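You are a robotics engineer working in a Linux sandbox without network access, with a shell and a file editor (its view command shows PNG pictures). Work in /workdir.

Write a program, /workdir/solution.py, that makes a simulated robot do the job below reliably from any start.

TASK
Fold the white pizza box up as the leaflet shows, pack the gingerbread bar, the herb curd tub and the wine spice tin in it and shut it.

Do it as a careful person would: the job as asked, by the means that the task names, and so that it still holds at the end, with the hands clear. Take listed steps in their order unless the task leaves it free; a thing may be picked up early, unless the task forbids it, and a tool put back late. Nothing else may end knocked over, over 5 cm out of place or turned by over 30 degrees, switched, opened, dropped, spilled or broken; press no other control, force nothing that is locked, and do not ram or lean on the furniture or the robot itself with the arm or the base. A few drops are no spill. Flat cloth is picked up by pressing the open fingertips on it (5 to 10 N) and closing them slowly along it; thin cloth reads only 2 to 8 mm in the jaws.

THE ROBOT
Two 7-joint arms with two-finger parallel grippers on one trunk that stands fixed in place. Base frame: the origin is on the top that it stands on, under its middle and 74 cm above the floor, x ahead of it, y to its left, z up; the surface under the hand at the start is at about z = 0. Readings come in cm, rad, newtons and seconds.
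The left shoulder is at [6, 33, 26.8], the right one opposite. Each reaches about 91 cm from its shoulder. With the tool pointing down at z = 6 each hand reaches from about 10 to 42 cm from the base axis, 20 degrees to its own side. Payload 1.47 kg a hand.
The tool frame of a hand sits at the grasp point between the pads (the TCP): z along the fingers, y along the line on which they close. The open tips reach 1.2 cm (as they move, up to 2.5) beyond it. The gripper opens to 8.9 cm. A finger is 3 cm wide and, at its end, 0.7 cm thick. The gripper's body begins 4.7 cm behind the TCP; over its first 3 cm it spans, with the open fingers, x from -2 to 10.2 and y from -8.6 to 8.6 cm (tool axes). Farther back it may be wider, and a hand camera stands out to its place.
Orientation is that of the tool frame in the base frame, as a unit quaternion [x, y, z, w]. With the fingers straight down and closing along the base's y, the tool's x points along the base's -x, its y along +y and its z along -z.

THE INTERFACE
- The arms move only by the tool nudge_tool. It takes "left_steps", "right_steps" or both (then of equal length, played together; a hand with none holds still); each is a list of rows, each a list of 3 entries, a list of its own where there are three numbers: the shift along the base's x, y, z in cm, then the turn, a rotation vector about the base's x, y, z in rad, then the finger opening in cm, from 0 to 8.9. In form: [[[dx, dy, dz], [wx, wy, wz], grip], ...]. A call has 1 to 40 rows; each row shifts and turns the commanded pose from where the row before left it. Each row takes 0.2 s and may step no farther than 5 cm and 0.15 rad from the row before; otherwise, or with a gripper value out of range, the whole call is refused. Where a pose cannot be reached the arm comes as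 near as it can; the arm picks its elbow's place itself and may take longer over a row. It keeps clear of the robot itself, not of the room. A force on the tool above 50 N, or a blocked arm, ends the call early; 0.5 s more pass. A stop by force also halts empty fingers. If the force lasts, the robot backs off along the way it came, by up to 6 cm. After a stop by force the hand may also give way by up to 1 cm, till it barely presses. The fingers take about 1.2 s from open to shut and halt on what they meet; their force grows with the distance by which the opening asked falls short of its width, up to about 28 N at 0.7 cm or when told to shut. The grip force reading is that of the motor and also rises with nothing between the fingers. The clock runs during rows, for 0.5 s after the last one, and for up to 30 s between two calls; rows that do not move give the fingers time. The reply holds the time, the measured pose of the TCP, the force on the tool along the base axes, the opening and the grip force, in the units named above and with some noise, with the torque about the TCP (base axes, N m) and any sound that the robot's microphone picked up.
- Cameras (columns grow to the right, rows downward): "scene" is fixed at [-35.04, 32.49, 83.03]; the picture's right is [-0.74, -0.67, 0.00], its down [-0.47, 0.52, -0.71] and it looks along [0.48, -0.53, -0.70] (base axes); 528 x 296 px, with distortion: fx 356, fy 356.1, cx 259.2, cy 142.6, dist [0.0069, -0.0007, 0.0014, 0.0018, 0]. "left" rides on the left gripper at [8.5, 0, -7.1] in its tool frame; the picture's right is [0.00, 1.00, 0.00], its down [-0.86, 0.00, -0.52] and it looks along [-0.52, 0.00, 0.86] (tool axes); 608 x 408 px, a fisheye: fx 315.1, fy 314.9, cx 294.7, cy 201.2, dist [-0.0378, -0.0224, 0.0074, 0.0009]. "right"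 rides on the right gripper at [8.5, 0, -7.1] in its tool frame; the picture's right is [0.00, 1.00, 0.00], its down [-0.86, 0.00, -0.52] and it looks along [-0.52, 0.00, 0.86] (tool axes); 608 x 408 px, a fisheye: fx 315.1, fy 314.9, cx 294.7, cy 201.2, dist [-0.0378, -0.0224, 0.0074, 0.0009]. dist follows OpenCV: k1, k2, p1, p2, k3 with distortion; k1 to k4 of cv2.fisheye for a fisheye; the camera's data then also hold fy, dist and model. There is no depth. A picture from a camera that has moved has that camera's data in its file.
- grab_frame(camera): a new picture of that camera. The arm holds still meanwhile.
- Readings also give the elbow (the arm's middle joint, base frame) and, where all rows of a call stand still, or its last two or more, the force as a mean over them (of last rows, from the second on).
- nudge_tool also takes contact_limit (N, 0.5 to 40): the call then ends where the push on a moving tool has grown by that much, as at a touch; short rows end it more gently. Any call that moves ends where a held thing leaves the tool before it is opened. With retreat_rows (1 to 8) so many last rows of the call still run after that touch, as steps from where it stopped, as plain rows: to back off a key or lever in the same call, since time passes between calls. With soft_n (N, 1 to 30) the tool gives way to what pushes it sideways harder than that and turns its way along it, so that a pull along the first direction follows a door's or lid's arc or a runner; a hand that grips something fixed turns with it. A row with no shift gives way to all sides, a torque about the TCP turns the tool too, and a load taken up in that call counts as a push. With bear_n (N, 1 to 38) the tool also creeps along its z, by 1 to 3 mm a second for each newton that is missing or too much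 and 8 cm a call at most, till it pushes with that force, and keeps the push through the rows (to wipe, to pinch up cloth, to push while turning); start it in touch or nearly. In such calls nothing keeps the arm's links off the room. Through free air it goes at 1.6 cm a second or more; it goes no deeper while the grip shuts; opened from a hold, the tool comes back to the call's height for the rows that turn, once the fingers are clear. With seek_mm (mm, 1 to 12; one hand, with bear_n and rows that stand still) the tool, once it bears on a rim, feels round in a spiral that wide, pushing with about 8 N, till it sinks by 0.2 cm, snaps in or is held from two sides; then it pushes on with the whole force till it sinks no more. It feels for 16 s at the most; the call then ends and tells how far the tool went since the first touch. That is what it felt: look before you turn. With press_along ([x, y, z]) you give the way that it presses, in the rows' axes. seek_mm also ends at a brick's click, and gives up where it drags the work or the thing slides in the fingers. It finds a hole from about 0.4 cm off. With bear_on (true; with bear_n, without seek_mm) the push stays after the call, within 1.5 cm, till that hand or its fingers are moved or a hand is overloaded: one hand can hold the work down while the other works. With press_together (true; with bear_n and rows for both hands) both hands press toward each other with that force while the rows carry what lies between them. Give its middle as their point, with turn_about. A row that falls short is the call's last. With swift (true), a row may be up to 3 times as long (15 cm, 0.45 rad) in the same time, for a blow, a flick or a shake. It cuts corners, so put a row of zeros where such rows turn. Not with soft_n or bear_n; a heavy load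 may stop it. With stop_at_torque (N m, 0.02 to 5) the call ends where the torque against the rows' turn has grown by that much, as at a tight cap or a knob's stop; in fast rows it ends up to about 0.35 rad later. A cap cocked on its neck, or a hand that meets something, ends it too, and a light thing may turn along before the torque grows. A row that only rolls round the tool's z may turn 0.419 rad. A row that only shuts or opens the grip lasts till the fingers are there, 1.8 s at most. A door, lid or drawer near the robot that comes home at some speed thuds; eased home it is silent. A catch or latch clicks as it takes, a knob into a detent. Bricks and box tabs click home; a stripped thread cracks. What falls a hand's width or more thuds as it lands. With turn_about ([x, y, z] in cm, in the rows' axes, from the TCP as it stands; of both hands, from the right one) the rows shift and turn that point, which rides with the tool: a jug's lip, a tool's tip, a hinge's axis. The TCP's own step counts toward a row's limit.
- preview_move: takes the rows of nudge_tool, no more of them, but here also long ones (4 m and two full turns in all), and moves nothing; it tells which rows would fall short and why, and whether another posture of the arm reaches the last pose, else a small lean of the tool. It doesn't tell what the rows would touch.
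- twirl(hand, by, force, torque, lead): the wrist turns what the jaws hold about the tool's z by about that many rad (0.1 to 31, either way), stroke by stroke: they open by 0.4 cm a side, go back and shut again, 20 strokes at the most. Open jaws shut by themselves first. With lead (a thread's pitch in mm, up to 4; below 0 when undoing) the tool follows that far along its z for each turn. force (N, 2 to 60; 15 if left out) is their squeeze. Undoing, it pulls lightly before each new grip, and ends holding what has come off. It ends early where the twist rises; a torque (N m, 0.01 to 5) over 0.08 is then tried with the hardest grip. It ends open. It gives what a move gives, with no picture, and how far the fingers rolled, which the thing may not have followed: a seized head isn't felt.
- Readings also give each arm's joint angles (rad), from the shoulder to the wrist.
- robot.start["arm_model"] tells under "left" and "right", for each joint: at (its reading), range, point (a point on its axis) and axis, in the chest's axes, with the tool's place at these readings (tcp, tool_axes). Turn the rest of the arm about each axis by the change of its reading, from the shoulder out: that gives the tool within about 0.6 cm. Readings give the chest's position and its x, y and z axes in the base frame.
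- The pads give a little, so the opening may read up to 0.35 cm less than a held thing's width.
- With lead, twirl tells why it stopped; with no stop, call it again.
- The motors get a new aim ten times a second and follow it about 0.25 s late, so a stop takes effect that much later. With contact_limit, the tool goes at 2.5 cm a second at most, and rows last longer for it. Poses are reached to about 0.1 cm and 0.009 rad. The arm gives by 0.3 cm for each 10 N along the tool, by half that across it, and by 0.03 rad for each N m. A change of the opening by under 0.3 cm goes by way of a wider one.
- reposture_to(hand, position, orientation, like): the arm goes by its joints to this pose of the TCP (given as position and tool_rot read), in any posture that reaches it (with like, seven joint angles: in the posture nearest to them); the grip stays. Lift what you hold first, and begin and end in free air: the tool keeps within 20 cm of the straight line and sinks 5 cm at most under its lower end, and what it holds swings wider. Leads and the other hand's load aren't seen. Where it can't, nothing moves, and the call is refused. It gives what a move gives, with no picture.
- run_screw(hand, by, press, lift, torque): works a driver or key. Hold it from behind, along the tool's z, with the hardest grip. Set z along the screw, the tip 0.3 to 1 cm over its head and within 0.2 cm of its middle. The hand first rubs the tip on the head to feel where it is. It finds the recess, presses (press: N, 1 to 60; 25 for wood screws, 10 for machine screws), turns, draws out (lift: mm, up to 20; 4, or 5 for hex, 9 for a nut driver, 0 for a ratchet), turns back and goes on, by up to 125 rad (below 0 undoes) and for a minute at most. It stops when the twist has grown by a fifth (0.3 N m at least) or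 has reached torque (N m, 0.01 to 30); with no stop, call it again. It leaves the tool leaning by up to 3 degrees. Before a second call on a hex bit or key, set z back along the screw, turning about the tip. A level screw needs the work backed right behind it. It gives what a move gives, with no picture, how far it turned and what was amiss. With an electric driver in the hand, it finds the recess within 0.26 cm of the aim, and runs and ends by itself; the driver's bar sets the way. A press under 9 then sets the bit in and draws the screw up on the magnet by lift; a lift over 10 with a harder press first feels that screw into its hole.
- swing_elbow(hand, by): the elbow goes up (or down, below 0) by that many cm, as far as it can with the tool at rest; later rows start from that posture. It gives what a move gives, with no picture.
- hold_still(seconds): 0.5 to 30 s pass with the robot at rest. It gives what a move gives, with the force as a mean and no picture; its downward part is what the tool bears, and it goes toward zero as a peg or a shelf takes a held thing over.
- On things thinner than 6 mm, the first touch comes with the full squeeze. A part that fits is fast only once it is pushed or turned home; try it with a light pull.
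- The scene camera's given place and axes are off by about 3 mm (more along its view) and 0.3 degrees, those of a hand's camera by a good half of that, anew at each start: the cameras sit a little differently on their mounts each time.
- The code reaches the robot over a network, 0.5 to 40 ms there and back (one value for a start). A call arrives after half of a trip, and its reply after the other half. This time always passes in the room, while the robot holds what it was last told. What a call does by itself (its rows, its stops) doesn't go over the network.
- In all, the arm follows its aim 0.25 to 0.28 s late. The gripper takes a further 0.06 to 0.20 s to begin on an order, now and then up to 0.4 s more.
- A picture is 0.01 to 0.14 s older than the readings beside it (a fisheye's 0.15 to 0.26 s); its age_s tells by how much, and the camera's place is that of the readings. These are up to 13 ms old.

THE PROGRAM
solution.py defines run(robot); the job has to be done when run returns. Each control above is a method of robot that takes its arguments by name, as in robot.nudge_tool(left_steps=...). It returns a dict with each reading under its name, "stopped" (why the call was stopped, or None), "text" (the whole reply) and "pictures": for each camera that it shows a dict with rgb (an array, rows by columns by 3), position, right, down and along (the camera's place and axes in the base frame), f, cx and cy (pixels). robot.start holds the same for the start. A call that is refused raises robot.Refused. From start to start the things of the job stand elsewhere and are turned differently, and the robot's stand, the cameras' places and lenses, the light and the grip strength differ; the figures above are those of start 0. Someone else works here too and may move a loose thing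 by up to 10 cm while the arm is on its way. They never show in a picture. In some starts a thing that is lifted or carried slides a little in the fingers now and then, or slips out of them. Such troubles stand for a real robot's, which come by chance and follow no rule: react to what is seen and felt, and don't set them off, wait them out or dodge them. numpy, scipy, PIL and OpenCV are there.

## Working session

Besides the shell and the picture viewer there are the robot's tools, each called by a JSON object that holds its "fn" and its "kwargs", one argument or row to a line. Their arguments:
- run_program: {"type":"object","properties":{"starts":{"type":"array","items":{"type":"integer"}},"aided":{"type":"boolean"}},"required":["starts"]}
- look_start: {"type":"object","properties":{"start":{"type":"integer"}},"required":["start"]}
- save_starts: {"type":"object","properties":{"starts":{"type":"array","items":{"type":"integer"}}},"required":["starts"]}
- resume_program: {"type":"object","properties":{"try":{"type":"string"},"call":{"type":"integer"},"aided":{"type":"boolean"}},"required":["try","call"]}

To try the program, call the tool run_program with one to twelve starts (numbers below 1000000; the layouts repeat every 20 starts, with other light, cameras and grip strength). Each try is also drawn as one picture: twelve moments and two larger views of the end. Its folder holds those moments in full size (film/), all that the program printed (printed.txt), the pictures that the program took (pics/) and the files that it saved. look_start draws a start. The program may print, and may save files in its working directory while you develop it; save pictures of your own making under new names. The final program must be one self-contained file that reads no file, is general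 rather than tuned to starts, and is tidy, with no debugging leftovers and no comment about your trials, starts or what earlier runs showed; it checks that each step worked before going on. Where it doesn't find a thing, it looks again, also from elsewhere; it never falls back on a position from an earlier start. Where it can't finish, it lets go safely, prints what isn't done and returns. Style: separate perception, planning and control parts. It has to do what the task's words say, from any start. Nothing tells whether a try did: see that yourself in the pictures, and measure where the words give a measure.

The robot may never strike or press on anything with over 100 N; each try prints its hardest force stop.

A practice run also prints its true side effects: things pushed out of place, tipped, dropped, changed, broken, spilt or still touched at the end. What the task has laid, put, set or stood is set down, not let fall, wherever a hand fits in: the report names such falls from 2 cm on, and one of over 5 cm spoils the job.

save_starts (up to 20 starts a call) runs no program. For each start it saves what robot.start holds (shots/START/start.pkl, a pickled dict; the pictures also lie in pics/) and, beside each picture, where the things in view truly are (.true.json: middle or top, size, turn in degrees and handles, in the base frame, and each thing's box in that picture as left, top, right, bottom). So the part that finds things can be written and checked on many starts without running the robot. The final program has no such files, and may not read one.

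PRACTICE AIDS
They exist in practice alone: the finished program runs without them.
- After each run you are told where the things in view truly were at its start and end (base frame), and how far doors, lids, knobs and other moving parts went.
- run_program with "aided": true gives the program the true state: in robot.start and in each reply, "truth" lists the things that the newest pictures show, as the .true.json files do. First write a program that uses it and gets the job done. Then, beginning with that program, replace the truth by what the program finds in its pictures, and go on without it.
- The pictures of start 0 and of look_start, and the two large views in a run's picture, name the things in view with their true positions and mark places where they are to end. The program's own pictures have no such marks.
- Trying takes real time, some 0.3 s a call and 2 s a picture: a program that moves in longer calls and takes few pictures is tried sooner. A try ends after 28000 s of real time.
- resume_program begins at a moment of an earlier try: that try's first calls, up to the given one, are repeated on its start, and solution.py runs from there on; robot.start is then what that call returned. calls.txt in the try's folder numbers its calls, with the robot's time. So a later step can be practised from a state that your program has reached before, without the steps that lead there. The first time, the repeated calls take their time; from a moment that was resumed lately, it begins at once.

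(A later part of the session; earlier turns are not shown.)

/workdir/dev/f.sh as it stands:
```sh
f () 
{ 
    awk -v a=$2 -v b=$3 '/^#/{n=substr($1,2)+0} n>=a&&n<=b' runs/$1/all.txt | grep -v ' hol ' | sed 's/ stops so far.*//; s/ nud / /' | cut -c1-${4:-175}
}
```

```bash
cd /workdir; . dev/f.sh; f 062_start8 717 775 200 | grep -v ' rep '; echo; grep -n "==" runs/061_start5/all.txt | tail -5
```

```text
#724 1319 L(-12.29 17.29 12.29) w0.02 F(-0 0 0) R(12.31 17.43 12.20) w0.01 F(-1 0 -0) d(-0.1 0.1 -0) WT=81 IW=98 BW=33 Ld=18 F=57 LS=90 LW=63 LBE=85 RS=90 RW=64 RBE=85 
#725 1321 L(-8.80 17.41 12.33) w0.02 F(-4 -0 -1) R(8.71 17.52 12.11) w0.01 F(4 1 1) d(-0.1 0.1 -0) WT=82 IW=98 BW=32 Ld=19 F=57 LS=90 LW=103 LBE=85 RS=90 RW=104 RBE=85 
#726 1323 L(-8.68 9.79 14.67) w0.02 F(-3 0 1) R(8.75 9.92 14.50) w0.01 F(3 1 1) d(-0.0 -0.1 -0) WT=82 IW=98 BW=52 Ld=31 F=57 LS=90 LW=104 LBE=87 RS=90 RW=101 RBE=87 
#727 1325 L(-8.72 2.98 13.55) w0.02 F(-5 -0 0) R(8.83 2.81 13.24) w0.01 F(5 -0 2) d(-0.0 -0.1 -1) WT=82 IW=98 BW=69 Ld=40 F=57 LS=90 LW=100 LBE=88 RS=90 RW=98 RBE=88 
#728 1327 L(-8.80 -1.81 10.46) w0.02 F(-3 -0 -1) R(8.82 -2.03 10.43) w0.01 F(3 -1 3) d(-0.0 -0.1 -0) FW=90 WT=82 IW=98 Ld=56 F=57 LS=90 LW=96 LBE=88 RS=90 RW=97 RBE=89 
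#729 1329 L(-8.86 -3.65 8.33) w0.02 F(-6 -2 4) R(8.84 -3.90 8.37) w0.01 F(5 -2 5) d(-0.0 0.0 -0) FW=90 WT=82 IW=98 Ld=59 F=57 LS=92 LW=95 LBE=109 RS=91 RW=95 RBE=108 
#730 1331 L(-8.95 -4.14 6.46) w0.02 F(-9 -2 5) R(9.18 -4.50 6.27) w0.01 F(9 -2 5) d(0.1 0.1 -0) FW=90 WT=82 IW=98 Ld=60 F=57 LS=92 LW=94 LBE=112 RS=92 RW=94 RBE=111 
#731 1333 L(-11.34 -4.29 6.12) w0.02 F(-0 -1 -0) R(11.38 -4.19 5.97) w0.01 F(1 0 1) d(0.0 0.1 1) FW=90 WT=81 IW=98 Ld=59 F=57 LS=91 LW=89 LBE=89 RS=91 RW=89 RBE=89 
#732 1334 L(-11.23 -4.37 13.08) w0.02 F(1 -0 -0) R(11.28 -4.15 12.89) w0.01 F(-2 -0 -1) d(0.0 0.1 1) FW=90 WT=81 IW=98 Ld=59 F=57 LS=91 LW=89 LBE=89 RS=91 RW=89 RBE=89 
>>>   saw [ 25.8  20.2 196.2] BW=81(81) Ld=59(59) F=68(57)
>>> == tuck in the flap t1341
#745 1357 R(-0.12 4.94 6.97) w0.01 F(-0 -0 4) d(0.0 0.1 -0) FW=90 WT=81 IW=98 BW=88 Ld=68 F=57 LS=91 LW=89 LBE=90 RS=91 RBE=90 
#746 1359 L(0.08 -9.87 10.46) w0.02 F(0 1 0) R(-0.11 4.94 6.96) w0.01 F(-0 0 4) d(0.0 0.1 -0) FW=90 WT=81 IW=98 BW=88 Ld=68 F=57 LS=91 LW=89 LFE=90 LBE=90 RBE=90 
#747 1362 L(0.00 -6.44 8.02) w0.02 F(-0 -9 1) R(-0.15 5.30 6.81) w0.01 F(0 5 5) d(0.0 0.4 -0) FW=90 WT=82 IW=98 BW=85 Ld=73 F=125 LS=91 LW=89 LFE=90 LBE=89 RBE=89 
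#748 1364 L(0.02 -6.83 6.50) w0.02 F(-1 -8 2) R(-0.17 5.04 6.44) w0.01 F(2 7 8) d(-0.1 0.5 -0) FW=90 WT=82 IW=98 BW=86 Ld=78 F=119 LS=91 LW=89 LFE=90 LBE=89 RBE=89 
#749 1365 L(0.00 -7.00 5.68) w0.02 F(-2 -3 3) R(-0.20 4.89 6.22) w0.01 F(1 8 11) d(-0.0 0.6 -0) FW=89 WT=82 IW=98 BW=86 Ld=80 F=116 LS=91 LW=89 LFE=90 LBE=89 RBE=89 
#750 1368 L(0.04 -11.78 12.67) w0.02 F(-0 1 -1) d(-0.2 -1.8 2) FW=90 WT=82 IW=98 BW=86 Ld=80 F=88 LS=91 LW=89 LBE=89 RS=91 RBE=89 
#751 1370 R(-0.15 5.67 12.45) w0.01 F(-0 -0 0) d(-0.2 -1.8 2) FW=90 WT=82 IW=98 BW=86 Ld=80 F=88 LW=89 LFE=90 LBE=89 RS=91 RBE=89 
>>>   saw [ 25.7  22.1 197.2] moved [-0.1  1.9  1. ] BW=87(86) Ld=79(80) F=91(88)
>>> == tuck in the flap t1377
#764 1390 R(0.04 4.98 6.66) w0.01 F(0 -1 0) d(0.2 0.0 1) FW=90 WT=82 IW=98 BW=86 Ld=80 F=88 LS=91 LW=89 
#765 1393 L(0.04 -9.82 10.39) w0.02 F(-0 -1 -1) d(0.2 0.0 1) FW=90 WT=82 IW=98 BW=86 Ld=80 F=88 LS=91 LW=89 
#766 1396 L(-0.00 -6.25 8.11) w0.02 F(-0 -0 3) d(0.3 1.6 -1) FW=90 WT=82 IW=98 BW=86 Ld=80 F=88 LS=91 LW=89 
#767 1398 L(-0.09 -6.43 7.74) w0.02 F(16 7 45) R(0.01 4.83 6.44) w0.01 F(1 3 4) d(0.3 1.6 -1) FW=89 WT=95 IW=85 BW=86 Ld=81 F=88 LS=91 LW=89 
#768 1399 L(-0.03 -6.42 7.78) w0.02 F(3 1 6) R(0.01 4.81 6.46) w0.01 F(1 -1 1) d(0.3 1.5 -2) FW=89 WT=95 IW=85 BW=86 Ld=81 F=88 LS=91 LW=89
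>>> STOP stopped in row 2 (left hand): the force on the tool passed its limit at 64 N (the readings are from after the 
>>> !! Could not tuck in the flap, as stopped in row 2 (left hand): the force on the tool passed its limit at 64 N (the readings are from after the stop); the commanded pose is now the measured one.
#769 1401 L(-2.50 -8.03 14.00) w0.02 F(-0 0 -0) d(0.3 1.5 -2) FW=90 WT=95 IW=85 BW=86 Ld=81 F=88 LS=91 LW=89
#770 1403 R(-0.00 6.21 13.27) w0.01 F(1 -0 0) d(0.3 1.5 -2) FW=90 WT=95 IW=85 BW=86 Ld=81 F=88 LS=91 LW=89
>>>   saw [ 26.   20.7 195.2] moved [ 0.3 -1.4 -2. ] WT=83(95) IW=98(85) BW=86(86) Ld=80(81) F=88(88)
>>> NOT felt right
>>> == tuck in the flap t1408

480:>>> == pack herb curd tub
500:>>> == pack wine spice tin
524:>>> == lower the lid with its wings inside t1098
541:>>> == tuck in the flap t1130
556:>>> == press the lid shut t1159
```

```bash
cd /workdir; . dev/f.sh; f 061_start5 524 580 200 | grep -v ' rep '; ls runs/062_start13 runs/062_start13/pics | tail -30; sed -n 612,680p runs/062_start13/calls.txt | head -5 | cut -c1-200
```

```text
#524 926 L(-4.32 -3.06 8.51) w0.03 F(-0 -0 -1) d(0.3 0.2 0) FW=90 WT=82 IW=97 BW=34 Ld=14 F=56 LS=90 LBE=85 RS=90 RW=64 RBE=85
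#527 932 R(9.09 21.53 35.01) w0.00 F(0 -0 1) d(0.3 0.2 0) FW=90 WT=82 IW=97 BW=34 Ld=14 F=56 LS=90 LW=64 RS=90 RW=64 RBE=85
>>>   saw [ 32.5  24.1 195.5] err [0.4 0.3 0.5] BW=34(34) Ld=14(14) RW=62(64)
>>> == pack gingerbread bar
#533 941 R(25.50 74.30 7.79) w6.24 F(-0 -0 0) d(0.5 0.2 -0) FW=90 WT=82 IW=97 Ld=14 F=56 LS=90 LW=64 LBE=85 RS=90 RW=64
>>>   carry gingerbread bar right 180 12 c52.8 [ 27.9 -54.   92. ] to [33.4 19.5] err [  0.2   0.2 180. ]
>>>   carry gingerbread bar right 180 12 c2.2 [ 27.9 -54.   92. ] to [10.   9.6] err [  0.2   0.2 180. ]
#540 945 R(25.19 74.00 8.04) w6.91 F(-0 -1 -0) d(0.5 0.2 -0) FW=90 WT=82 IW=97 Ld=14 F=56 LS=90 LW=64 LBE=85 RS=90 RW=64
#541 948 R(25.31 73.95 1.04) w6.91 F(1 0 -0) d(0.5 0.2 -0) FW=90 WT=82 IW=97 Ld=14 F=56 LS=90 LW=64 LBE=85 RS=90 RW=64
#542 950 R(25.29 73.85 0.57) w4.54 F(-0 0 0) d(0.5 0.2 -0) FW=90 WT=82 IW=97 Ld=14 F=56 LS=90 LW=64 LBE=85 RS=90 RW=64
#543 959 R(22.86 23.12 3.83) w4.47 F(0 -1 -1) d(0.5 0.2 -0) WT=82 IW=97 BW=34 Ld=14 F=56 LW=64 LBE=85 RS=90 RW=64 RBE=85
#544 962 R(25.96 7.95 3.66) w4.47 F(-0 1 -0) d(0.5 0.2 -0) FW=90 WT=82 IW=97 BW=34 Ld=14 F=56 LS=90 LBE=85 RS=90 RW=64 RBE=85
#545 965 R(26.04 7.92 0.57) w4.47 F(1 0 0) d(0.5 0.2 -0) FW=90 WT=82 IW=97 BW=34 Ld=14 F=56 LS=90 LBE=85 RS=90 RW=64 RBE=85
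#546 967 R(26.01 7.92 0.71) w5.34 F(-1 -1 1) d(0.5 0.2 -0) FW=90 WT=82 IW=97 BW=34 Ld=14 F=56 LS=90 LBE=85 RS=90 RW=64 RBE=85
#547 968 R(25.91 8.03 7.71) w5.34 F(1 -0 0) d(0.5 0.2 -0) FW=90 WT=82 IW=97 BW=34 Ld=14 F=56 LW=64 LBE=85 RS=90 RW=64 RBE=85
#552 974 R(9.22 21.32 35.05) w0.00 F(-0 0 -1) d(0.5 0.2 -0) FW=90 WT=82 IW=97 BW=34 Ld=14 F=56 LS=90 LW=64 RS=90 RW=64 RBE=85
>>>   saw [ 32.5  24.1 195.5] err [0.4 0.3 0.5]
#558 980 R(25.77 7.68 7.98) w7.01 F(1 0 0) d(0.5 0.2 -0) FW=90 WT=82 IW=97 BW=34 Ld=14 F=56 LS=90 LBE=85 RS=90 RW=64 RBE=85
>>>   carry gingerbread bar right 0 0 c2.4 [ 9.7  9.8 18. ] to [33.8 19.6] err [-0.2  0.2  2. ]
#565 986 R(25.65 7.66 1.05) w7.01 F(0 0 -0) d(0.5 0.2 -0) FW=90 WT=82 IW=97 BW=34 Ld=14 F=56 LS=90 LBE=85 RS=90 RW=64 RBE=85
#566 988 R(25.62 7.71 0.58) w4.47 F(2 0 2) d(0.5 0.2 -0) FW=90 WT=82 IW=97 BW=34 Ld=14 F=56 LS=90 LBE=85 RS=90 RW=64 RBE=85
#567 994 R(-0.15 4.75 6.47) w4.47 F(0 -0 -1) d(0.5 0.2 -0) FW=90 WT=82 IW=97 BW=34 Ld=14 LS=90 LW=64 LBE=85 RS=90 RW=64 RBE=85
#568 999 R(-0.17 4.75 0.89) w4.47 F(-0 -0 -1) d(0.5 0.2 -0) FW=90 WT=82 IW=97 BW=34 Ld=14 LS=90 LW=64 LBE=85 RS=90 RW=64 RBE=85
#569 1001 R(-0.18 4.76 1.03) w5.33 F(-1 -1 1) d(0.5 0.2 -0) FW=90 WT=82 IW=97 BW=34 Ld=14 LS=90 LW=64 LBE=85 RS=90 RW=64 RBE=85
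#570 1002 R(-0.06 4.74 8.12) w5.33 F(1 0 -0) d(0.5 0.2 -0) FW=90 WT=82 IW=97 BW=34 Ld=14 LS=90 LW=64 LBE=85 RS=90 RW=64 RBE=85
#574 1007 R(9.20 21.35 35.06) w0.01 F(0 -1 0) d(0.5 0.2 -0) FW=90 WT=82 IW=97 Ld=14 F=56 LS=90 LW=64 LFE=90 RS=90 RW=64 RBE=85
>>>   saw [ 32.5  24.1 195.5] err [0.4 0.3 0.5]
>>>   at [  -0.1    4.5 -179.5]
>>> == pack herb curd tub
699_left.json
699_left.png
700_right.json
700_right.png
701_scene.json
701_scene.png
705_left.json
705_left.png
706_right.json
706_right.png
707_scene.json
707_scene.png
713_left.json
713_left.png
714_right.json
714_right.png
715_scene.json
715_scene.png
719_left.json
719_left.png
720_right.json
720_right.png
721_scene.json
721_scene.png
727_left.json
727_left.png
728_right.json
728_right.png
729_scene.json
729_scene.png
612 1110.1 s grab_frame
613 1116.3 s reposture_to
614 1117.3 s hold_still
615 1117.4 s grab_frame
616 1117.4 s grab_frame
```

```bash
cd /workdir; cat dev/show.py; cat dev/pic.py; sed -n 1,135p src/00_geometry.py
```

```text
"""show.py RUN TAGN : views with truth (green) and fit (red)"""
import sys; sys.path.insert(0,'/workdir/dev')
from ds import *
r=[r for r in load(sys.argv[1]) if r.n==int(sys.argv[2])][-1]; V=r.views()
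oc=list(getattr(r,'outcomes',[{}])); db=dict(getattr(r,'doubts',()))
g=[r.world.box.folded(x) for x in oc]; f=BoxFit(V,r.room,g,r.world.clutter()); b=f.best(g,db)
print(b.place,{n:round(b.angles[n]) for n in db},'q%.2f'%f.quality(b))
for x in (b,r.true): print([(round(s.agreement(x.solids()),1),round(float(e.support(x)[0].sum()),1)) for s,e in f.fine])
sc=2; ims=[crop(v,draw(v,b,sc=sc) if len(sys.argv)>3 else cv2.resize(v.rgb[...,::-1].astype(np.uint8),None,fx=sc,fy=sc),b,sc,(560,520)) for v in V]
cv2.imwrite('/workdir/tmp/a.png',np.hstack(ims))
"""pic.py RUN scale cols CALL[l|r|s]... : pictures of the last snap before each call, cropped about the picture's middle"""
import sys,glob,cv2,numpy as np
run=glob.glob('/workdir/runs/%s*'%sys.argv[1])[0]; sc=float(sys.argv[2]); cols=int(sys.argv[3])
calls=[int(l.split()[0]) for l in open(run+'/calls.txt') if 'grab_frame' in l]
fs=[f for f in sorted(glob.glob(run+'/pics/*.png'),key=lambda f:int(f.split('/')[-1].split('_')[0])) if '/000_' not in f]
calls=calls[-len(fs):]
ims=[]
for a in sys.argv[4:]:
    n=int(a.rstrip('lrsF')); cams=[c for c in a if c in 'lrs'] or ['l','r']
    for c in cams:
        k,f=[(k,f) for k,f in zip(calls,fs) if k<=n and f.split('_')[-1][0]==c][-1]
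        im=cv2.imread(f)
        im=cv2.resize(im,(608,408)) if c=='s' else im
        if 'F' not in a: im=im[20:320,130:480]
        im=cv2.resize(im,None,fx=sc,fy=sc,interpolation=cv2.INTER_CUBIC); cv2.putText(im,'%d%s'%(k,c),(4,16),0,.5,(0,255,255),1); ims.append(im)
while len(ims)%cols: ims.append(np.zeros_like(ims[0]))
cv2.imwrite('/workdir/tmp/a.png',np.vstack([np.hstack(ims[i:i+cols]) for i in range(0,len(ims),cols)]))
"""Fold a pizza box from its flat blank, pack three goods in it and shut it.

The parts of this file: geometry, models, perception, motions, planning, control and the job.
Lengths are in cm, forces in N and angles in degrees, but for joint angles, which are in rad.
Poses are 4 x 4 matrices. The box frame lies under the middle of the base panel, with Y toward
the lid and Z up.
"""
import itertools
import re
from collections import namedtuple
from contextlib import contextmanager, suppress
from functools import partial

import cv2
import numpy as np
from scipy.ndimage import maximum_filter1d
from scipy.spatial.transform import Rotation

# ======================================================================================
# Geometry
# ======================================================================================

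X, Y, Z = np.eye(3)
SIGNS = (-1, 1)
HANDS = ("left", "right")


class Trouble(Exception):
    """A step did not go as it should."""


def other(hand):
    return "right" if hand == "left" else "left"


def vec(*numbers):
    return np.array(numbers, float)


def grid(*axes):
    return np.array(list(itertools.product(*axes)), float)


def area_round(x, y):
    """Points that span a patch of the table."""
    return grid((x - 10, x, x + 10), (y - 15, y, y + 15), [0])


def length(v):
    return np.linalg.norm(v, axis=-1)


def unit(v):
    return v / np.maximum(length(v), 1e-9)[..., None]


def sin(angle):
    return np.sin(np.radians(angle))


def cos(angle):
    return np.cos(np.radians(angle))


def wrap(angle):
    return (angle + 180) % 360 - 180


def heading(angle):
    """The level direction at this angle from X."""
    return vec(cos(angle), sin(angle), 0)


def spin(axis, angle):
    """Rotation matrices about a unit axis, for one angle or an array of them."""
    cross = np.array([[0, -axis[2], axis[1]], [axis[2], 0, -axis[0]], [-axis[1], axis[0], 0]])
    angle = np.asarray(angle, float)[..., None, None]
    return np.eye(3) + sin(angle) * cross + (1 - cos(angle)) * (cross @ cross)


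def pose(rotation, position):
    matrix = np.zeros(np.shape(rotation)[:-2] + (4, 4))
    matrix[..., :3, :3], matrix[..., :3, 3], matrix[..., 3, 3] = rotation, position, 1
    return matrix


def shift(offset):
    return pose(np.eye(3), offset)


def turn_about(point, axis, angle):
    rotation = spin(axis, angle)
    return pose(rotation, point - rotation @ point)


def on_table(place):
    """Poses for places given as x, y and yaw."""
    place = np.asarray(place, float)
    return pose(spin(Z, place[..., 2]), place * (1, 1, 0))


def apply(frame, points):
    """Carries points (n x 3) by one pose or by an array of poses."""
    return points @ np.swapaxes(frame[..., :3, :3], -1, -2) + frame[..., None, :3, 3]


def difference(start, end):
    """The shift and the rotation vector (rad) that lead from one pose to another."""
    turn = Rotation.from_matrix(end[:3, :3] @ start[:3, :3].T).as_rotvec()
    return end[:3, 3] - start[:3, 3], turn


def between(start, end, count):
    """So many evenly spaced poses that follow the first one and end at the second."""
    offset, turn = difference(start, end)
    share = np.arange(1, count + 1)[:, None] / count
    return pose(Rotation.from_rotvec(share * turn).as_matrix() @ start[:3, :3],
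                start[:3, 3] + share * offset)


def stages(start, end, count):
    """So many evenly spaced tuples of numbers that follow the first and end at the second."""
    return list(np.linspace(start, end, count + 1)[1:])


def pointing(fingers, camera):
    """The tool's rotation with its fingers along one direction and its camera toward another."""
    z = unit(fingers)
    x = unit(camera - z * (camera @ z))
    return np.column_stack([x, np.cross(z, x), z])


def down(camera, lean=0 * Z):
    """The tool pointing down, its body leaning along the vector lean by as many degrees."""
    return spin(unit(np.cross(Z, lean)), length(lean)) @ pointing(-Z, camera)
```

```bash
cd /workdir; . dev/f.sh; grep -n "" runs/061_start5/all.txt | sed -n 524,575p | grep -v ' rep ' | grep -v ' hol ' | sed 's/ nud / /; s/LS=.*//' | cut -c1-190; python3 dev/pic.py 062_start13 1.6 3 593lr 612lr 617lr
```

```text
524:>>> == lower the lid with its wings inside t1098
528:#637 1108 L(-12.18 18.40 11.80) w0.00 F(0 1 -0) R(12.31 18.21 11.72) w0.00 F(1 -1 -0) d(0.2 0.0 -0) WT=82 BW=34 Ld=14 F=56 
529:#638 1111 L(-8.81 18.35 11.88) w0.00 F(-4 -0 -0) R(8.77 18.26 11.65) w0.00 F(6 1 0) d(-0.1 0.1 0) WT=82 BW=32 Ld=14 F=56 
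530:#639 1113 L(-8.61 9.90 14.74) w0.00 F(-3 -1 1) R(8.72 9.81 14.53) w0.00 F(3 0 1) d(-0.1 -0.1 -0) WT=82 BW=55 Ld=27 F=56 
531:#640 1115 L(-8.69 2.96 13.41) w0.00 F(-4 0 -0) R(8.74 3.11 13.27) w0.00 F(3 0 1) d(-0.1 -0.1 -0) WT=82 BW=76 Ld=33 F=56 
532:#641 1117 L(-8.67 -1.65 10.38) w0.00 F(-2 -1 -0) R(8.68 -1.72 10.30) w0.00 F(2 -0 1) d(-0.1 -0.6 -0) WT=82 IW=97 Ld=40 F=56 
533:#642 1119 L(-8.61 -3.55 8.09) w0.00 F(-1 -0 1) R(8.67 -3.63 7.88) w0.00 F(2 -1 1) d(0.0 -0.9 -0) FW=90 WT=82 IW=97 Ld=49 F=56 
534:#643 1120 L(-8.75 -4.14 6.15) w0.00 F(-2 -2 1) R(8.56 -4.19 5.89) w0.00 F(1 0 -1) d(-0.0 -0.8 -2) FW=90 WT=82 IW=97 Ld=65 F=56 
535:#644 1123 L(-11.30 -4.20 6.10) w0.00 F(-1 -0 0) R(11.31 -4.22 5.84) w0.00 F(0 0 0) d(0.0 -0.7 -2) FW=90 WT=82 IW=97 Ld=64 F=56 
536:#645 1124 L(-11.37 -4.12 13.10) w0.00 F(0 -0 0) R(11.34 -4.02 12.97) w0.00 F(-1 -0 -0) d(0.0 -0.7 -2) FW=90 WT=82 IW=97 Ld=64 F=56 
540:>>>   saw [ 32.4  24.7 194.2] moved [ 0.1  0.8 -1.2] BW=85(83) Ld=61(64) F=56(56)
541:>>> == tuck in the flap t1130
545:#658 1141 R(-0.02 4.71 6.98) w0.00 F(0 -0 3) d(0.3 0.0 -0) FW=90 WT=82 IW=97 BW=90 Ld=66 F=56 
546:#659 1143 L(0.02 -9.88 10.24) w0.00 F(1 -1 1) R(-0.02 4.68 6.97) w0.00 F(-1 -1 3) d(0.3 0.0 -0) FW=90 WT=82 IW=97 BW=90 Ld=66 F=56 
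547:#660 1146 L(0.04 -6.46 7.96) w0.00 F(1 -10 2) R(-0.06 5.17 6.84) w0.00 F(2 7 5) d(0.3 0.3 1) FW=90 WT=82 IW=97 BW=85 Ld=73 F=124 
548:#661 1148 L(0.06 -6.78 6.42) w0.00 F(-0 -8 0) R(-0.14 4.93 6.49) w0.00 F(0 5 6) d(0.3 0.7 1) FW=90 WT=82 IW=97 BW=86 Ld=78 F=118 
549:#662 1150 L(0.04 -7.09 5.48) w0.00 F(-1 -4 0) R(-0.14 4.73 6.19) w0.00 F(1 6 8) d(0.3 0.7 1) FW=89 WT=82 IW=97 BW=87 Ld=80 F=114 
550:#663 1152 L(0.10 -11.69 12.60) w0.00 F(0 -1 0) R(-0.16 4.58 6.05) w0.00 F(-1 0 5) d(0.3 0.7 1) FW=89 WT=82 IW=97 BW=88 Ld=81 F=93 
551:#664 1154 R(0.07 5.51 12.44) w0.00 F(-0 -1 0) d(0.3 0.7 1) FW=89 WT=82 IW=97 BW=88 Ld=81 F=93 
555:>>>   saw [ 32.6  24.2 194.8] err [ 0.3  0.2 -0.2] BW=88(88) Ld=83(81) F=85(93)
556:>>> == press the lid shut t1159
559:#676 1170 R(-0.02 -2.38 6.67) w0.00 F(1 -1 1) d(0.3 0.1 0) FW=89 WT=82 BW=88 Ld=84 F=92 
560:#677 1171 R(-0.05 -2.40 5.73) w0.00 F(0 1 1) d(0.3 0.1 0) FW=90 WT=82 BW=87 Ld=90 F=89 
561:#678 1172 R(-0.03 -2.55 4.83) w0.00 F(1 -1 1) d(0.3 0.1 0) FW=90 WT=82 BW=88 Ld=94 F=86 
562:#679 1174 R(-0.02 -1.45 11.58) w0.00 F(-1 1 0) d(0.3 0.1 0) FW=90 WT=82 BW=88 Ld=94 F=86 
563:#680 1175 L(0.80 -17.29 34.67) w0.00 F(-0 -0 1) d(0.3 0.1 0) FW=90 WT=82 BW=88 Ld=94 F=86 
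566:>>>   saw [ 32.6  24.2 194.8] err [ 0.3  0.2 -0.2] BW=88(88) Ld=92(94)
567:>>> END cpu 151 real 1906 FW=90 WT=82 IW=97 BW=88 Ld=94 F=86 
```

View /workdir/tmp/a.png

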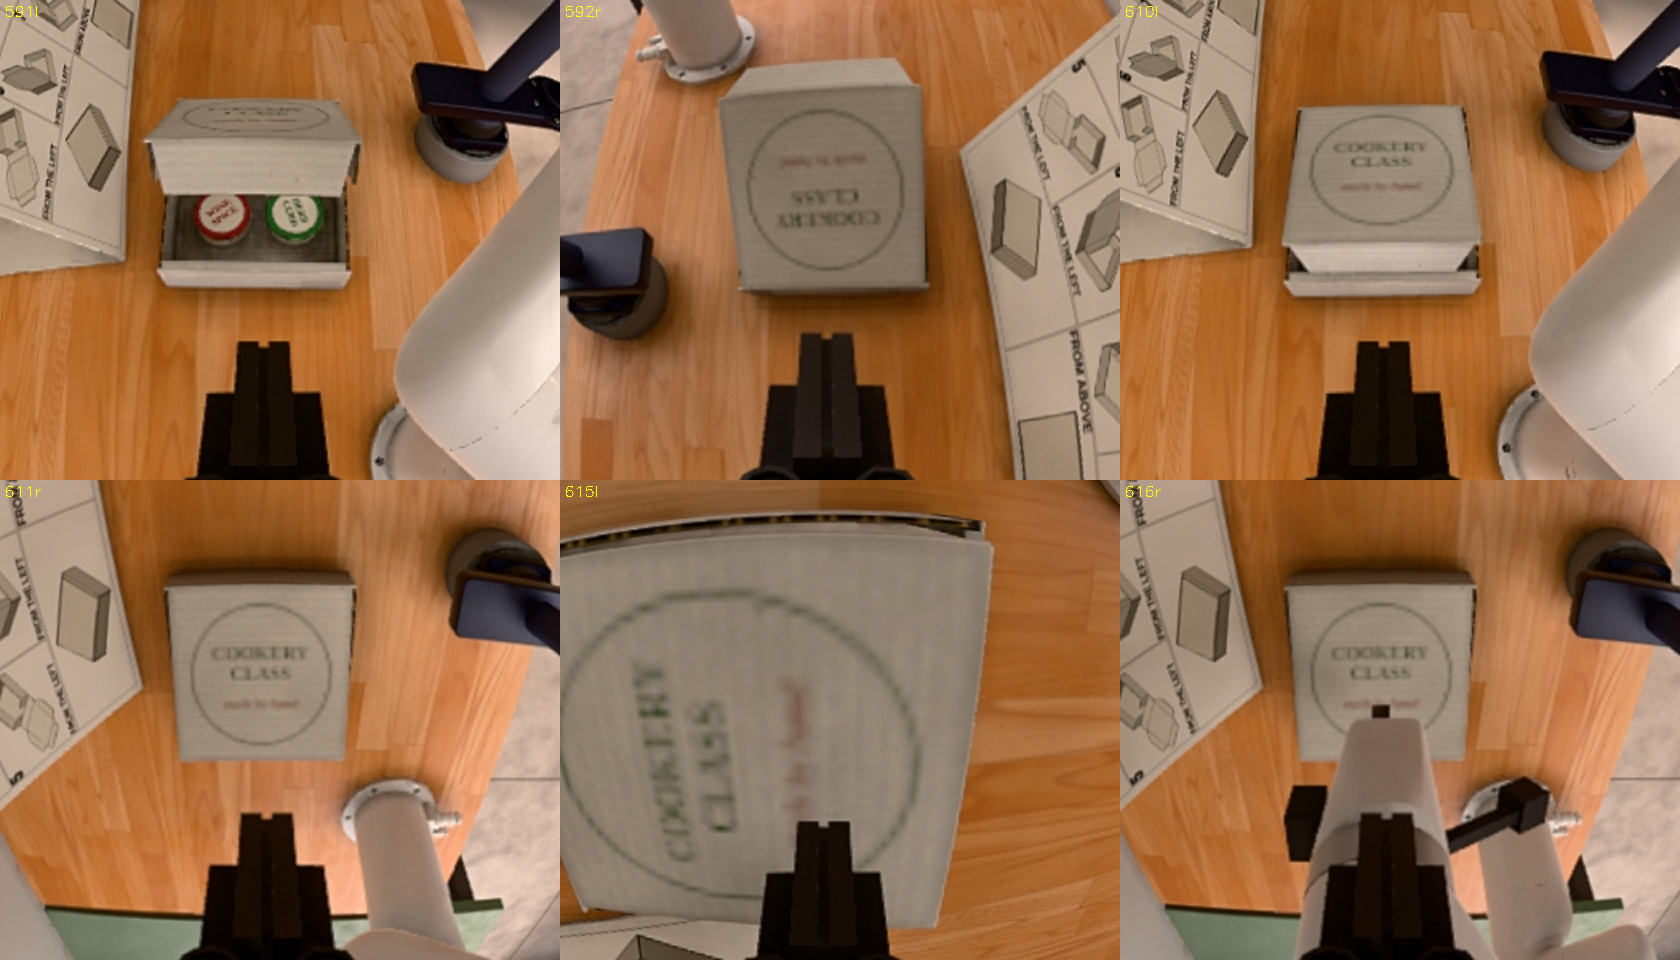

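```bash
cd /workdir; cat dev/debug.py | head -150; sed -n 355,372p src/60_control.py; sed -n 128,158p src/40_motions.py
```

```text
# ---------------------------------------------------------------- DEBUG TAIL
import pickle as _pk, time as _time, builtins as _bi, traceback as _tb, base64 as _b64
np.set_printoptions(precision=1,suppress=True,linewidth=220)
_log=open('log.txt','w'); _all=open('all.txt','w'); _states={}
def log(*a):
    _bi.print('#%d'%SPY.n,*a,file=_log,flush=True); _bi.print('>>>',*a,file=_all,flush=True)
def print(*a): _bi.print(*a); log('!!',*a)
def _ab(n): return ''.join(w[0] for w in n.split()).upper()+('d' if n=='lid' else '')
class Spy:
    def __init__(s,robot):
        s.r=robot; s.n=N0; s.T={}; s.fresh=[]; s.start=dict(robot.start); s.Refused=robot.Refused; s.job=None; s.grabs=0; s.still=set(); s.note(robot.start)
    def note(s,r):
        if 'truth' in r:
            s.fresh=[]
            for t in r['truth']:
                n=t['name'].replace('white pizza box ','').replace('white pizza box','box').replace('lid wing','wing').replace('lid flap','flap')
                s.T[n]=t; s.fresh.append(n)
    def angles(s): return ' '.join('%s=%.0f'%(_ab(n),s.T[n]['now']) for n in PANELS if n in s.fresh and abs(s.T[n].get('now',0))>.9)
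    def place(s,n='box'): return vec(*s.T[n]['centre'][:2],s.T[n]['yaw'])
    def __getattr__(s,name):
        def call(**k):
            try: r=getattr(s.r,name)(**k)
            except s.Refused as e:
                s.n+=COUNT_REFUSED; log('REFUSED',name,str(e)[:160]); raise
            s.n+=1; o=''
            if name=='grab_frame': s.grabs+=1; r['pictures'][k['camera']]['grab']=s.grabs
            elif name!='hold_still': s.still=set()
            s.note(r); s.still|=set(s.fresh)
            if name!='grab_frame':
                box=s.job.world.box; F=box.frame if box is not None else np.eye(4)
                for h in HANDS:
                    if h+'_steps' in k or k.get('hand')==h or length(np.array(r[h+'_ft_force']))>3:
                        P=np.linalg.inv(F)@pose(Rotation.from_quat(r[h+'_tool_rot']).as_matrix(),r[h+'_position']); w=r[h+'_width']
                        o+=' %s(%.2f %.2f %.2f) w%.2f F(%.0f %.0f %.0f)'%(h[0].upper(),*(P[:3,3]+P[:3,2]*finger_length(w)),w,*(np.array(r[h+'_ft_force'])@F[:3,:3]))
                        if name=='reposture_to': o+=' q'+str(np.array(r[h+'_joint angles']))
                extra=[l for l in r['text'].split('\n') if not re.match(r'(left|right|time_s|chest)[_ :]',l)]
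                if 'box' in s.T and box is not None:
                    d=s.place()-box.place; o+=' d(%.1f %.1f %.0f)'%(*(d@F[:3,:3])[:2],wrap(d[2]))
                _bi.print('#%d %.0f %s%s'%(s.n,r['time_s'],name[:3],o),s.angles() if name=='nudge_tool' else '',' '.join(extra)[:150],file=_all,flush=True)
                if r['stopped'] and 'contact_limit' not in k: log('STOP',str(r['stopped'])[:110])
            return r
        return call
def _wrap(cls,name):
    def deco(f):
        old=getattr(cls,name); setattr(cls,name,lambda self,*a,**k:f(old,self,*a,**k))
    return deco
def _snapshot(job):
    w=job.world
    _states[SPY.n]=dict(box=tuple(w.box),loose={g.name:p for g,p in w.loose.items()},packed={g.name:p for g,p in w.packed.items()},table=w.room.table,leaflet=w.room.leaflet,
        left=len(job.tasks),start={k:SPY.start[k] for k in('arm_model','chest position')})
    _pk.dump(_states,open('states.pkl','wb'))
class _Enough(BaseException): pass
@_wrap(Job,'attempt')
def _(old,self,step,later):
    _snapshot(self)
    if UNTIL and UNTIL in step.name: raise _Enough
    log('==',step.name,'t%.0f'%self.hands.reading['time_s']); r=old(self,step,later)
    if not r: log('NOT felt right')
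    return r
@_wrap(Job,'pack')
def _(old,self,good):
    _snapshot(self)
    if UNTIL=='pack': raise _Enough
    log('== pack',good.name); old(self,good); log('  at',self.world.packed[good])
@_wrap(Stager,'plan')
def _(old,self,step,later,may,*a):
    p=old(self,step,later,may,*a)
    d=lambda cast:' '.join(h[0].upper()+':'+type(m).__name__ for h,m in cast)
    if p.slide: log('  slide',d(p.slide.cast),'to',p.slide.places[-1],'c%.1f+%.1f'%(p.slide.cost,p.cost-p.slide.cost),[g.name for g in p.in_the_way] or '')
    elif p.cost>4 or p.in_the_way or VERBOSE: log('  cast',d(p.cast),'c%.1f'%p.cost,[g.name for g in p.in_the_way] or '')
    return p
@_wrap(Router,'carry')
def _(old,self,good,picks,*a):
    c=old(self,good,picks,*a)
    if len(picks)==1:
        log('  carry',good.name,c.pick.hand,c.pick.turn,c.pick.pitch,'c%.1f'%c.cost,self.world.loose[good],'to',c.release.pose[:2,3],('err %s'%(self.world.loose[good]-SPY.place(good.name))) if good.name in SPY.fresh else '')
    return c
@_wrap(Pilot,'_follow')
def _(old,self,hand,routes):
    if routes[0].cost>8: log('  route',hand,'c%.1f'%routes[0].cost)
    return old(self,hand,routes)
_data=[]
@_wrap(Lookout,'views')
def _(old,self,pictures):
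    pictures=list(pictures); SPY.shot=dict(cams=[{k:v for k,v in p.items() if k!='rgb'} for p in pictures],joints={h:(self.hands.joints(h),self.hands.width(h)) for h in HANDS})
    return old(self,pictures)
def _dump(kind,w,was,**k):
    if 1:
        _data.append(dict(kind=kind,n=SPY.n,**SPY.shot,box=tuple(was),loose={g.name:p for g,p in w.loose.items()},packed={g.name:p for g,p in w.packed.items()},table=w.room.table,leaflet=w.room.leaflet,
            truth=(SPY.place() if 'box' in SPY.T else w.box.place,{n:SPY.T[n]['now'] for n in PANELS if n in SPY.T and 'now' in SPY.T[n]}),fresh=set(SPY.still),**k))
        _pk.dump(_data,open('data.pkl','wb'))
@_wrap(Lookout,'inspect')
def _(old,self,outcomes=({},),doubts=(),*a):
    was=self.world.box
    try: old(self,outcomes,doubts,*a)
    except Trouble as t:
        if not CHEAT or 'look as' not in str(t): _dump('failed',self.world,was,outcomes=outcomes,doubts=doubts); raise
        log('  NO FIT'); self.world.box=Box(SPY.place(),was.folded(outcomes[0]).angles)
    _dump('inspect',self.world,was,outcomes=outcomes,doubts=doubts)
    b=self.world.box; o='  saw %s'%b.place+(' q%.2f'%SPY.q if SPY.q<.22 else '')
    if length((b.place-was.place)[:2])>.7 or abs(b.place[2]-was.place[2])>1.5: o+=' moved %s'%(b.place-was.place)
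    d=0*Z
    if 'box' in SPY.T:
        d=b.place-SPY.place(); d[2]=wrap(d[2])
        if length(d[:2])>.35 or abs(d[2])>1: o+=' err %s'%d
    for n in PANELS:
        t=SPY.T.get(n,{}).get('now')
        if n in doubts or (t is not None and n in SPY.still and abs(t-b.angles[n])>10): o+=' %s=%.0f'%(_ab(n),b.angles[n])+('' if t is None else '(%.0f%s)'%(t,'' if n in SPY.still else '?'))
    log(o)
    if CHEAT: self.world.box=Box(b.place-d*(length(d[:2])>.6 or abs(d[2])>2),{**b.angles,**{n:SPY.T[n]['now'] for n in PANELS if all(m in SPY.still for g in ([n],)+tuple(g for g in(FRONT,LID_CHAIN) if n in g) for m in g) and 'now' in SPY.T[n]}})
@_wrap(BoxFit,'best')
def _(old,self,guesses,doubts):
    b=old(self,guesses,doubts); SPY.fit=b; SPY.q=self.quality(b); return b
@_wrap(Lookout,'confirm_box')
def _(old,self):
    try: old(self)
    finally:
        _dump('confirm',self.world,self.world.box); d=SPY.fit.place-self.world.box.place
        if length(d[:2])>.5 or abs(d[2])>1.5 or SPY.q<.15: log('  confirm',d,'q%.2f'%SPY.q)
_JobInit=Job.__init__
def _init(self,robot):
    _JobInit(self,robot); SPY.job=self
Job.__init__=_init
if RESUME:
    _S=_pk.loads(_b64.b64decode(RESUME))
    def _survey(self):
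        w=self.world; G={g.name:g for g in GOODS}
        w.box=Box(*_S['box']); w.loose={G[n]:p for n,p in _S['loose'].items()}; w.packed={G[n]:p for n,p in _S['packed'].items()}
        w.room.table=_S['table']; w.room.leaflet=_S['leaflet']; SPY.job.tasks=SPY.job.tasks[-_S['left']:]
    Lookout.survey=_survey
_run=run
def run(robot):
    global SPY
    SPY=Spy(robot); t0=_time.time()
    if RESUME: SPY.start.update(_S['start'])
    try: _run(SPY)
    except _Enough: log('enough')
    except Exception: log(_tb.format_exc()); raise
    log('END cpu %.0f real %.0f'%(_time.process_time(),_time.time()-t0),SPY.angles())

    def roll_front(self, worker, helper):
        hand, roll = worker
        self.hold(*helper, 32, Y)
        self.approach(hand, roll.rise[0])
        self.move({hand: roll.rise + roll.roll}, step=0.6)
        clicks, lift = self.hands.clicks, 0 * Z
        for way, most in zip(roll.shove, (26, 26, 24, 17, 17, 17)):
            self.move({hand: [way.shifted(lift)]}, step=0.3, settle=2)
            lift = lift + np.clip((self.force(hand)[2] - 4) / 40, 0, 0.15) * Z
            if self.force(hand)[1] > most:
                break
        self.move({hand: roll.leave + [roll.on_rim(0, 7)]}, step=1)
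        self.move({hand: [roll.on_rim(0, 5.7), roll.on_rim(0, 4.8)]}, step=0.5, settle=2)
        self.move({hand: roll.keys[-1:]})
        self.withdraw(helper)
        return self.hands.clicks > clicks


    touches = [*FRONT, ear_of(-1, -1), ear_of(1, -1)]

    def __init__(self, sx, tilt):
        def at(x, out, up, lean, edge, tilted=0):
            rotation = down(-Y, -lean * Y + tilted * X)
            return tip_at(vec(sx * x, -END_Y - out, up), rotation, across=edge * PAD_HALF_WIDTH)

        self.cost = abs(tilt) / 40
        self.rise = [at(4.4, out, up, 8, -1, tilt) for out, up in (
            (11.85, 0.45), (9.6, 0.45), (9, 1.8), (8.3, 3.1), (6.6, 5), (4.3, 6.4))]
        self.rise += [at(3, 1.5, 7.2, 8, -1, tilt), at(2, -1, 7.6, 8, -1)]
        self.roll = [at(1, -2.6, 7.3, 10, -1), at(1, -3.9, 6.4, 12, -1)]
        self.roll += [at(1, out, up, lean, 1) for out, up, lean in (
            (-3.7, 5.7, 12), (-3.6, 4.6, 10), (-3.2, 3.3, 6), (-2.5, 2.3, 2), (-2.6, 1.6, 0),
            (-2.7, 0.8, 0), (-2.6, 0.45, 0))]
        self.shove = [at(1, out, 0.45, 0, 1) for out in (-1.6, -0.8, -0.2, 0.3, 0.8, 1.3)]
        self.leave = [at(1, -2.5, 0.8, 0, 1), at(1, -3.5, 4, 0, 1), at(1, -3.5, 7, 6, 1)]
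        self.keys = [self.rise[0].shifted(7 * Z), self.rise[0], self.rise[-1], self.roll[2],
                     self.roll[3], self.roll[-1], self.on_rim(sx, 8)]

    @staticmethod
    def on_rim(x, height):
        return tip_at(vec(x, -8.2, height), down(-Y))


def tilted(way, tilt):
    """A way that rides with the tray as that is tipped onto its front edge."""
    return way.carried(turn_about(-8.8 * Y, X, tilt))
```

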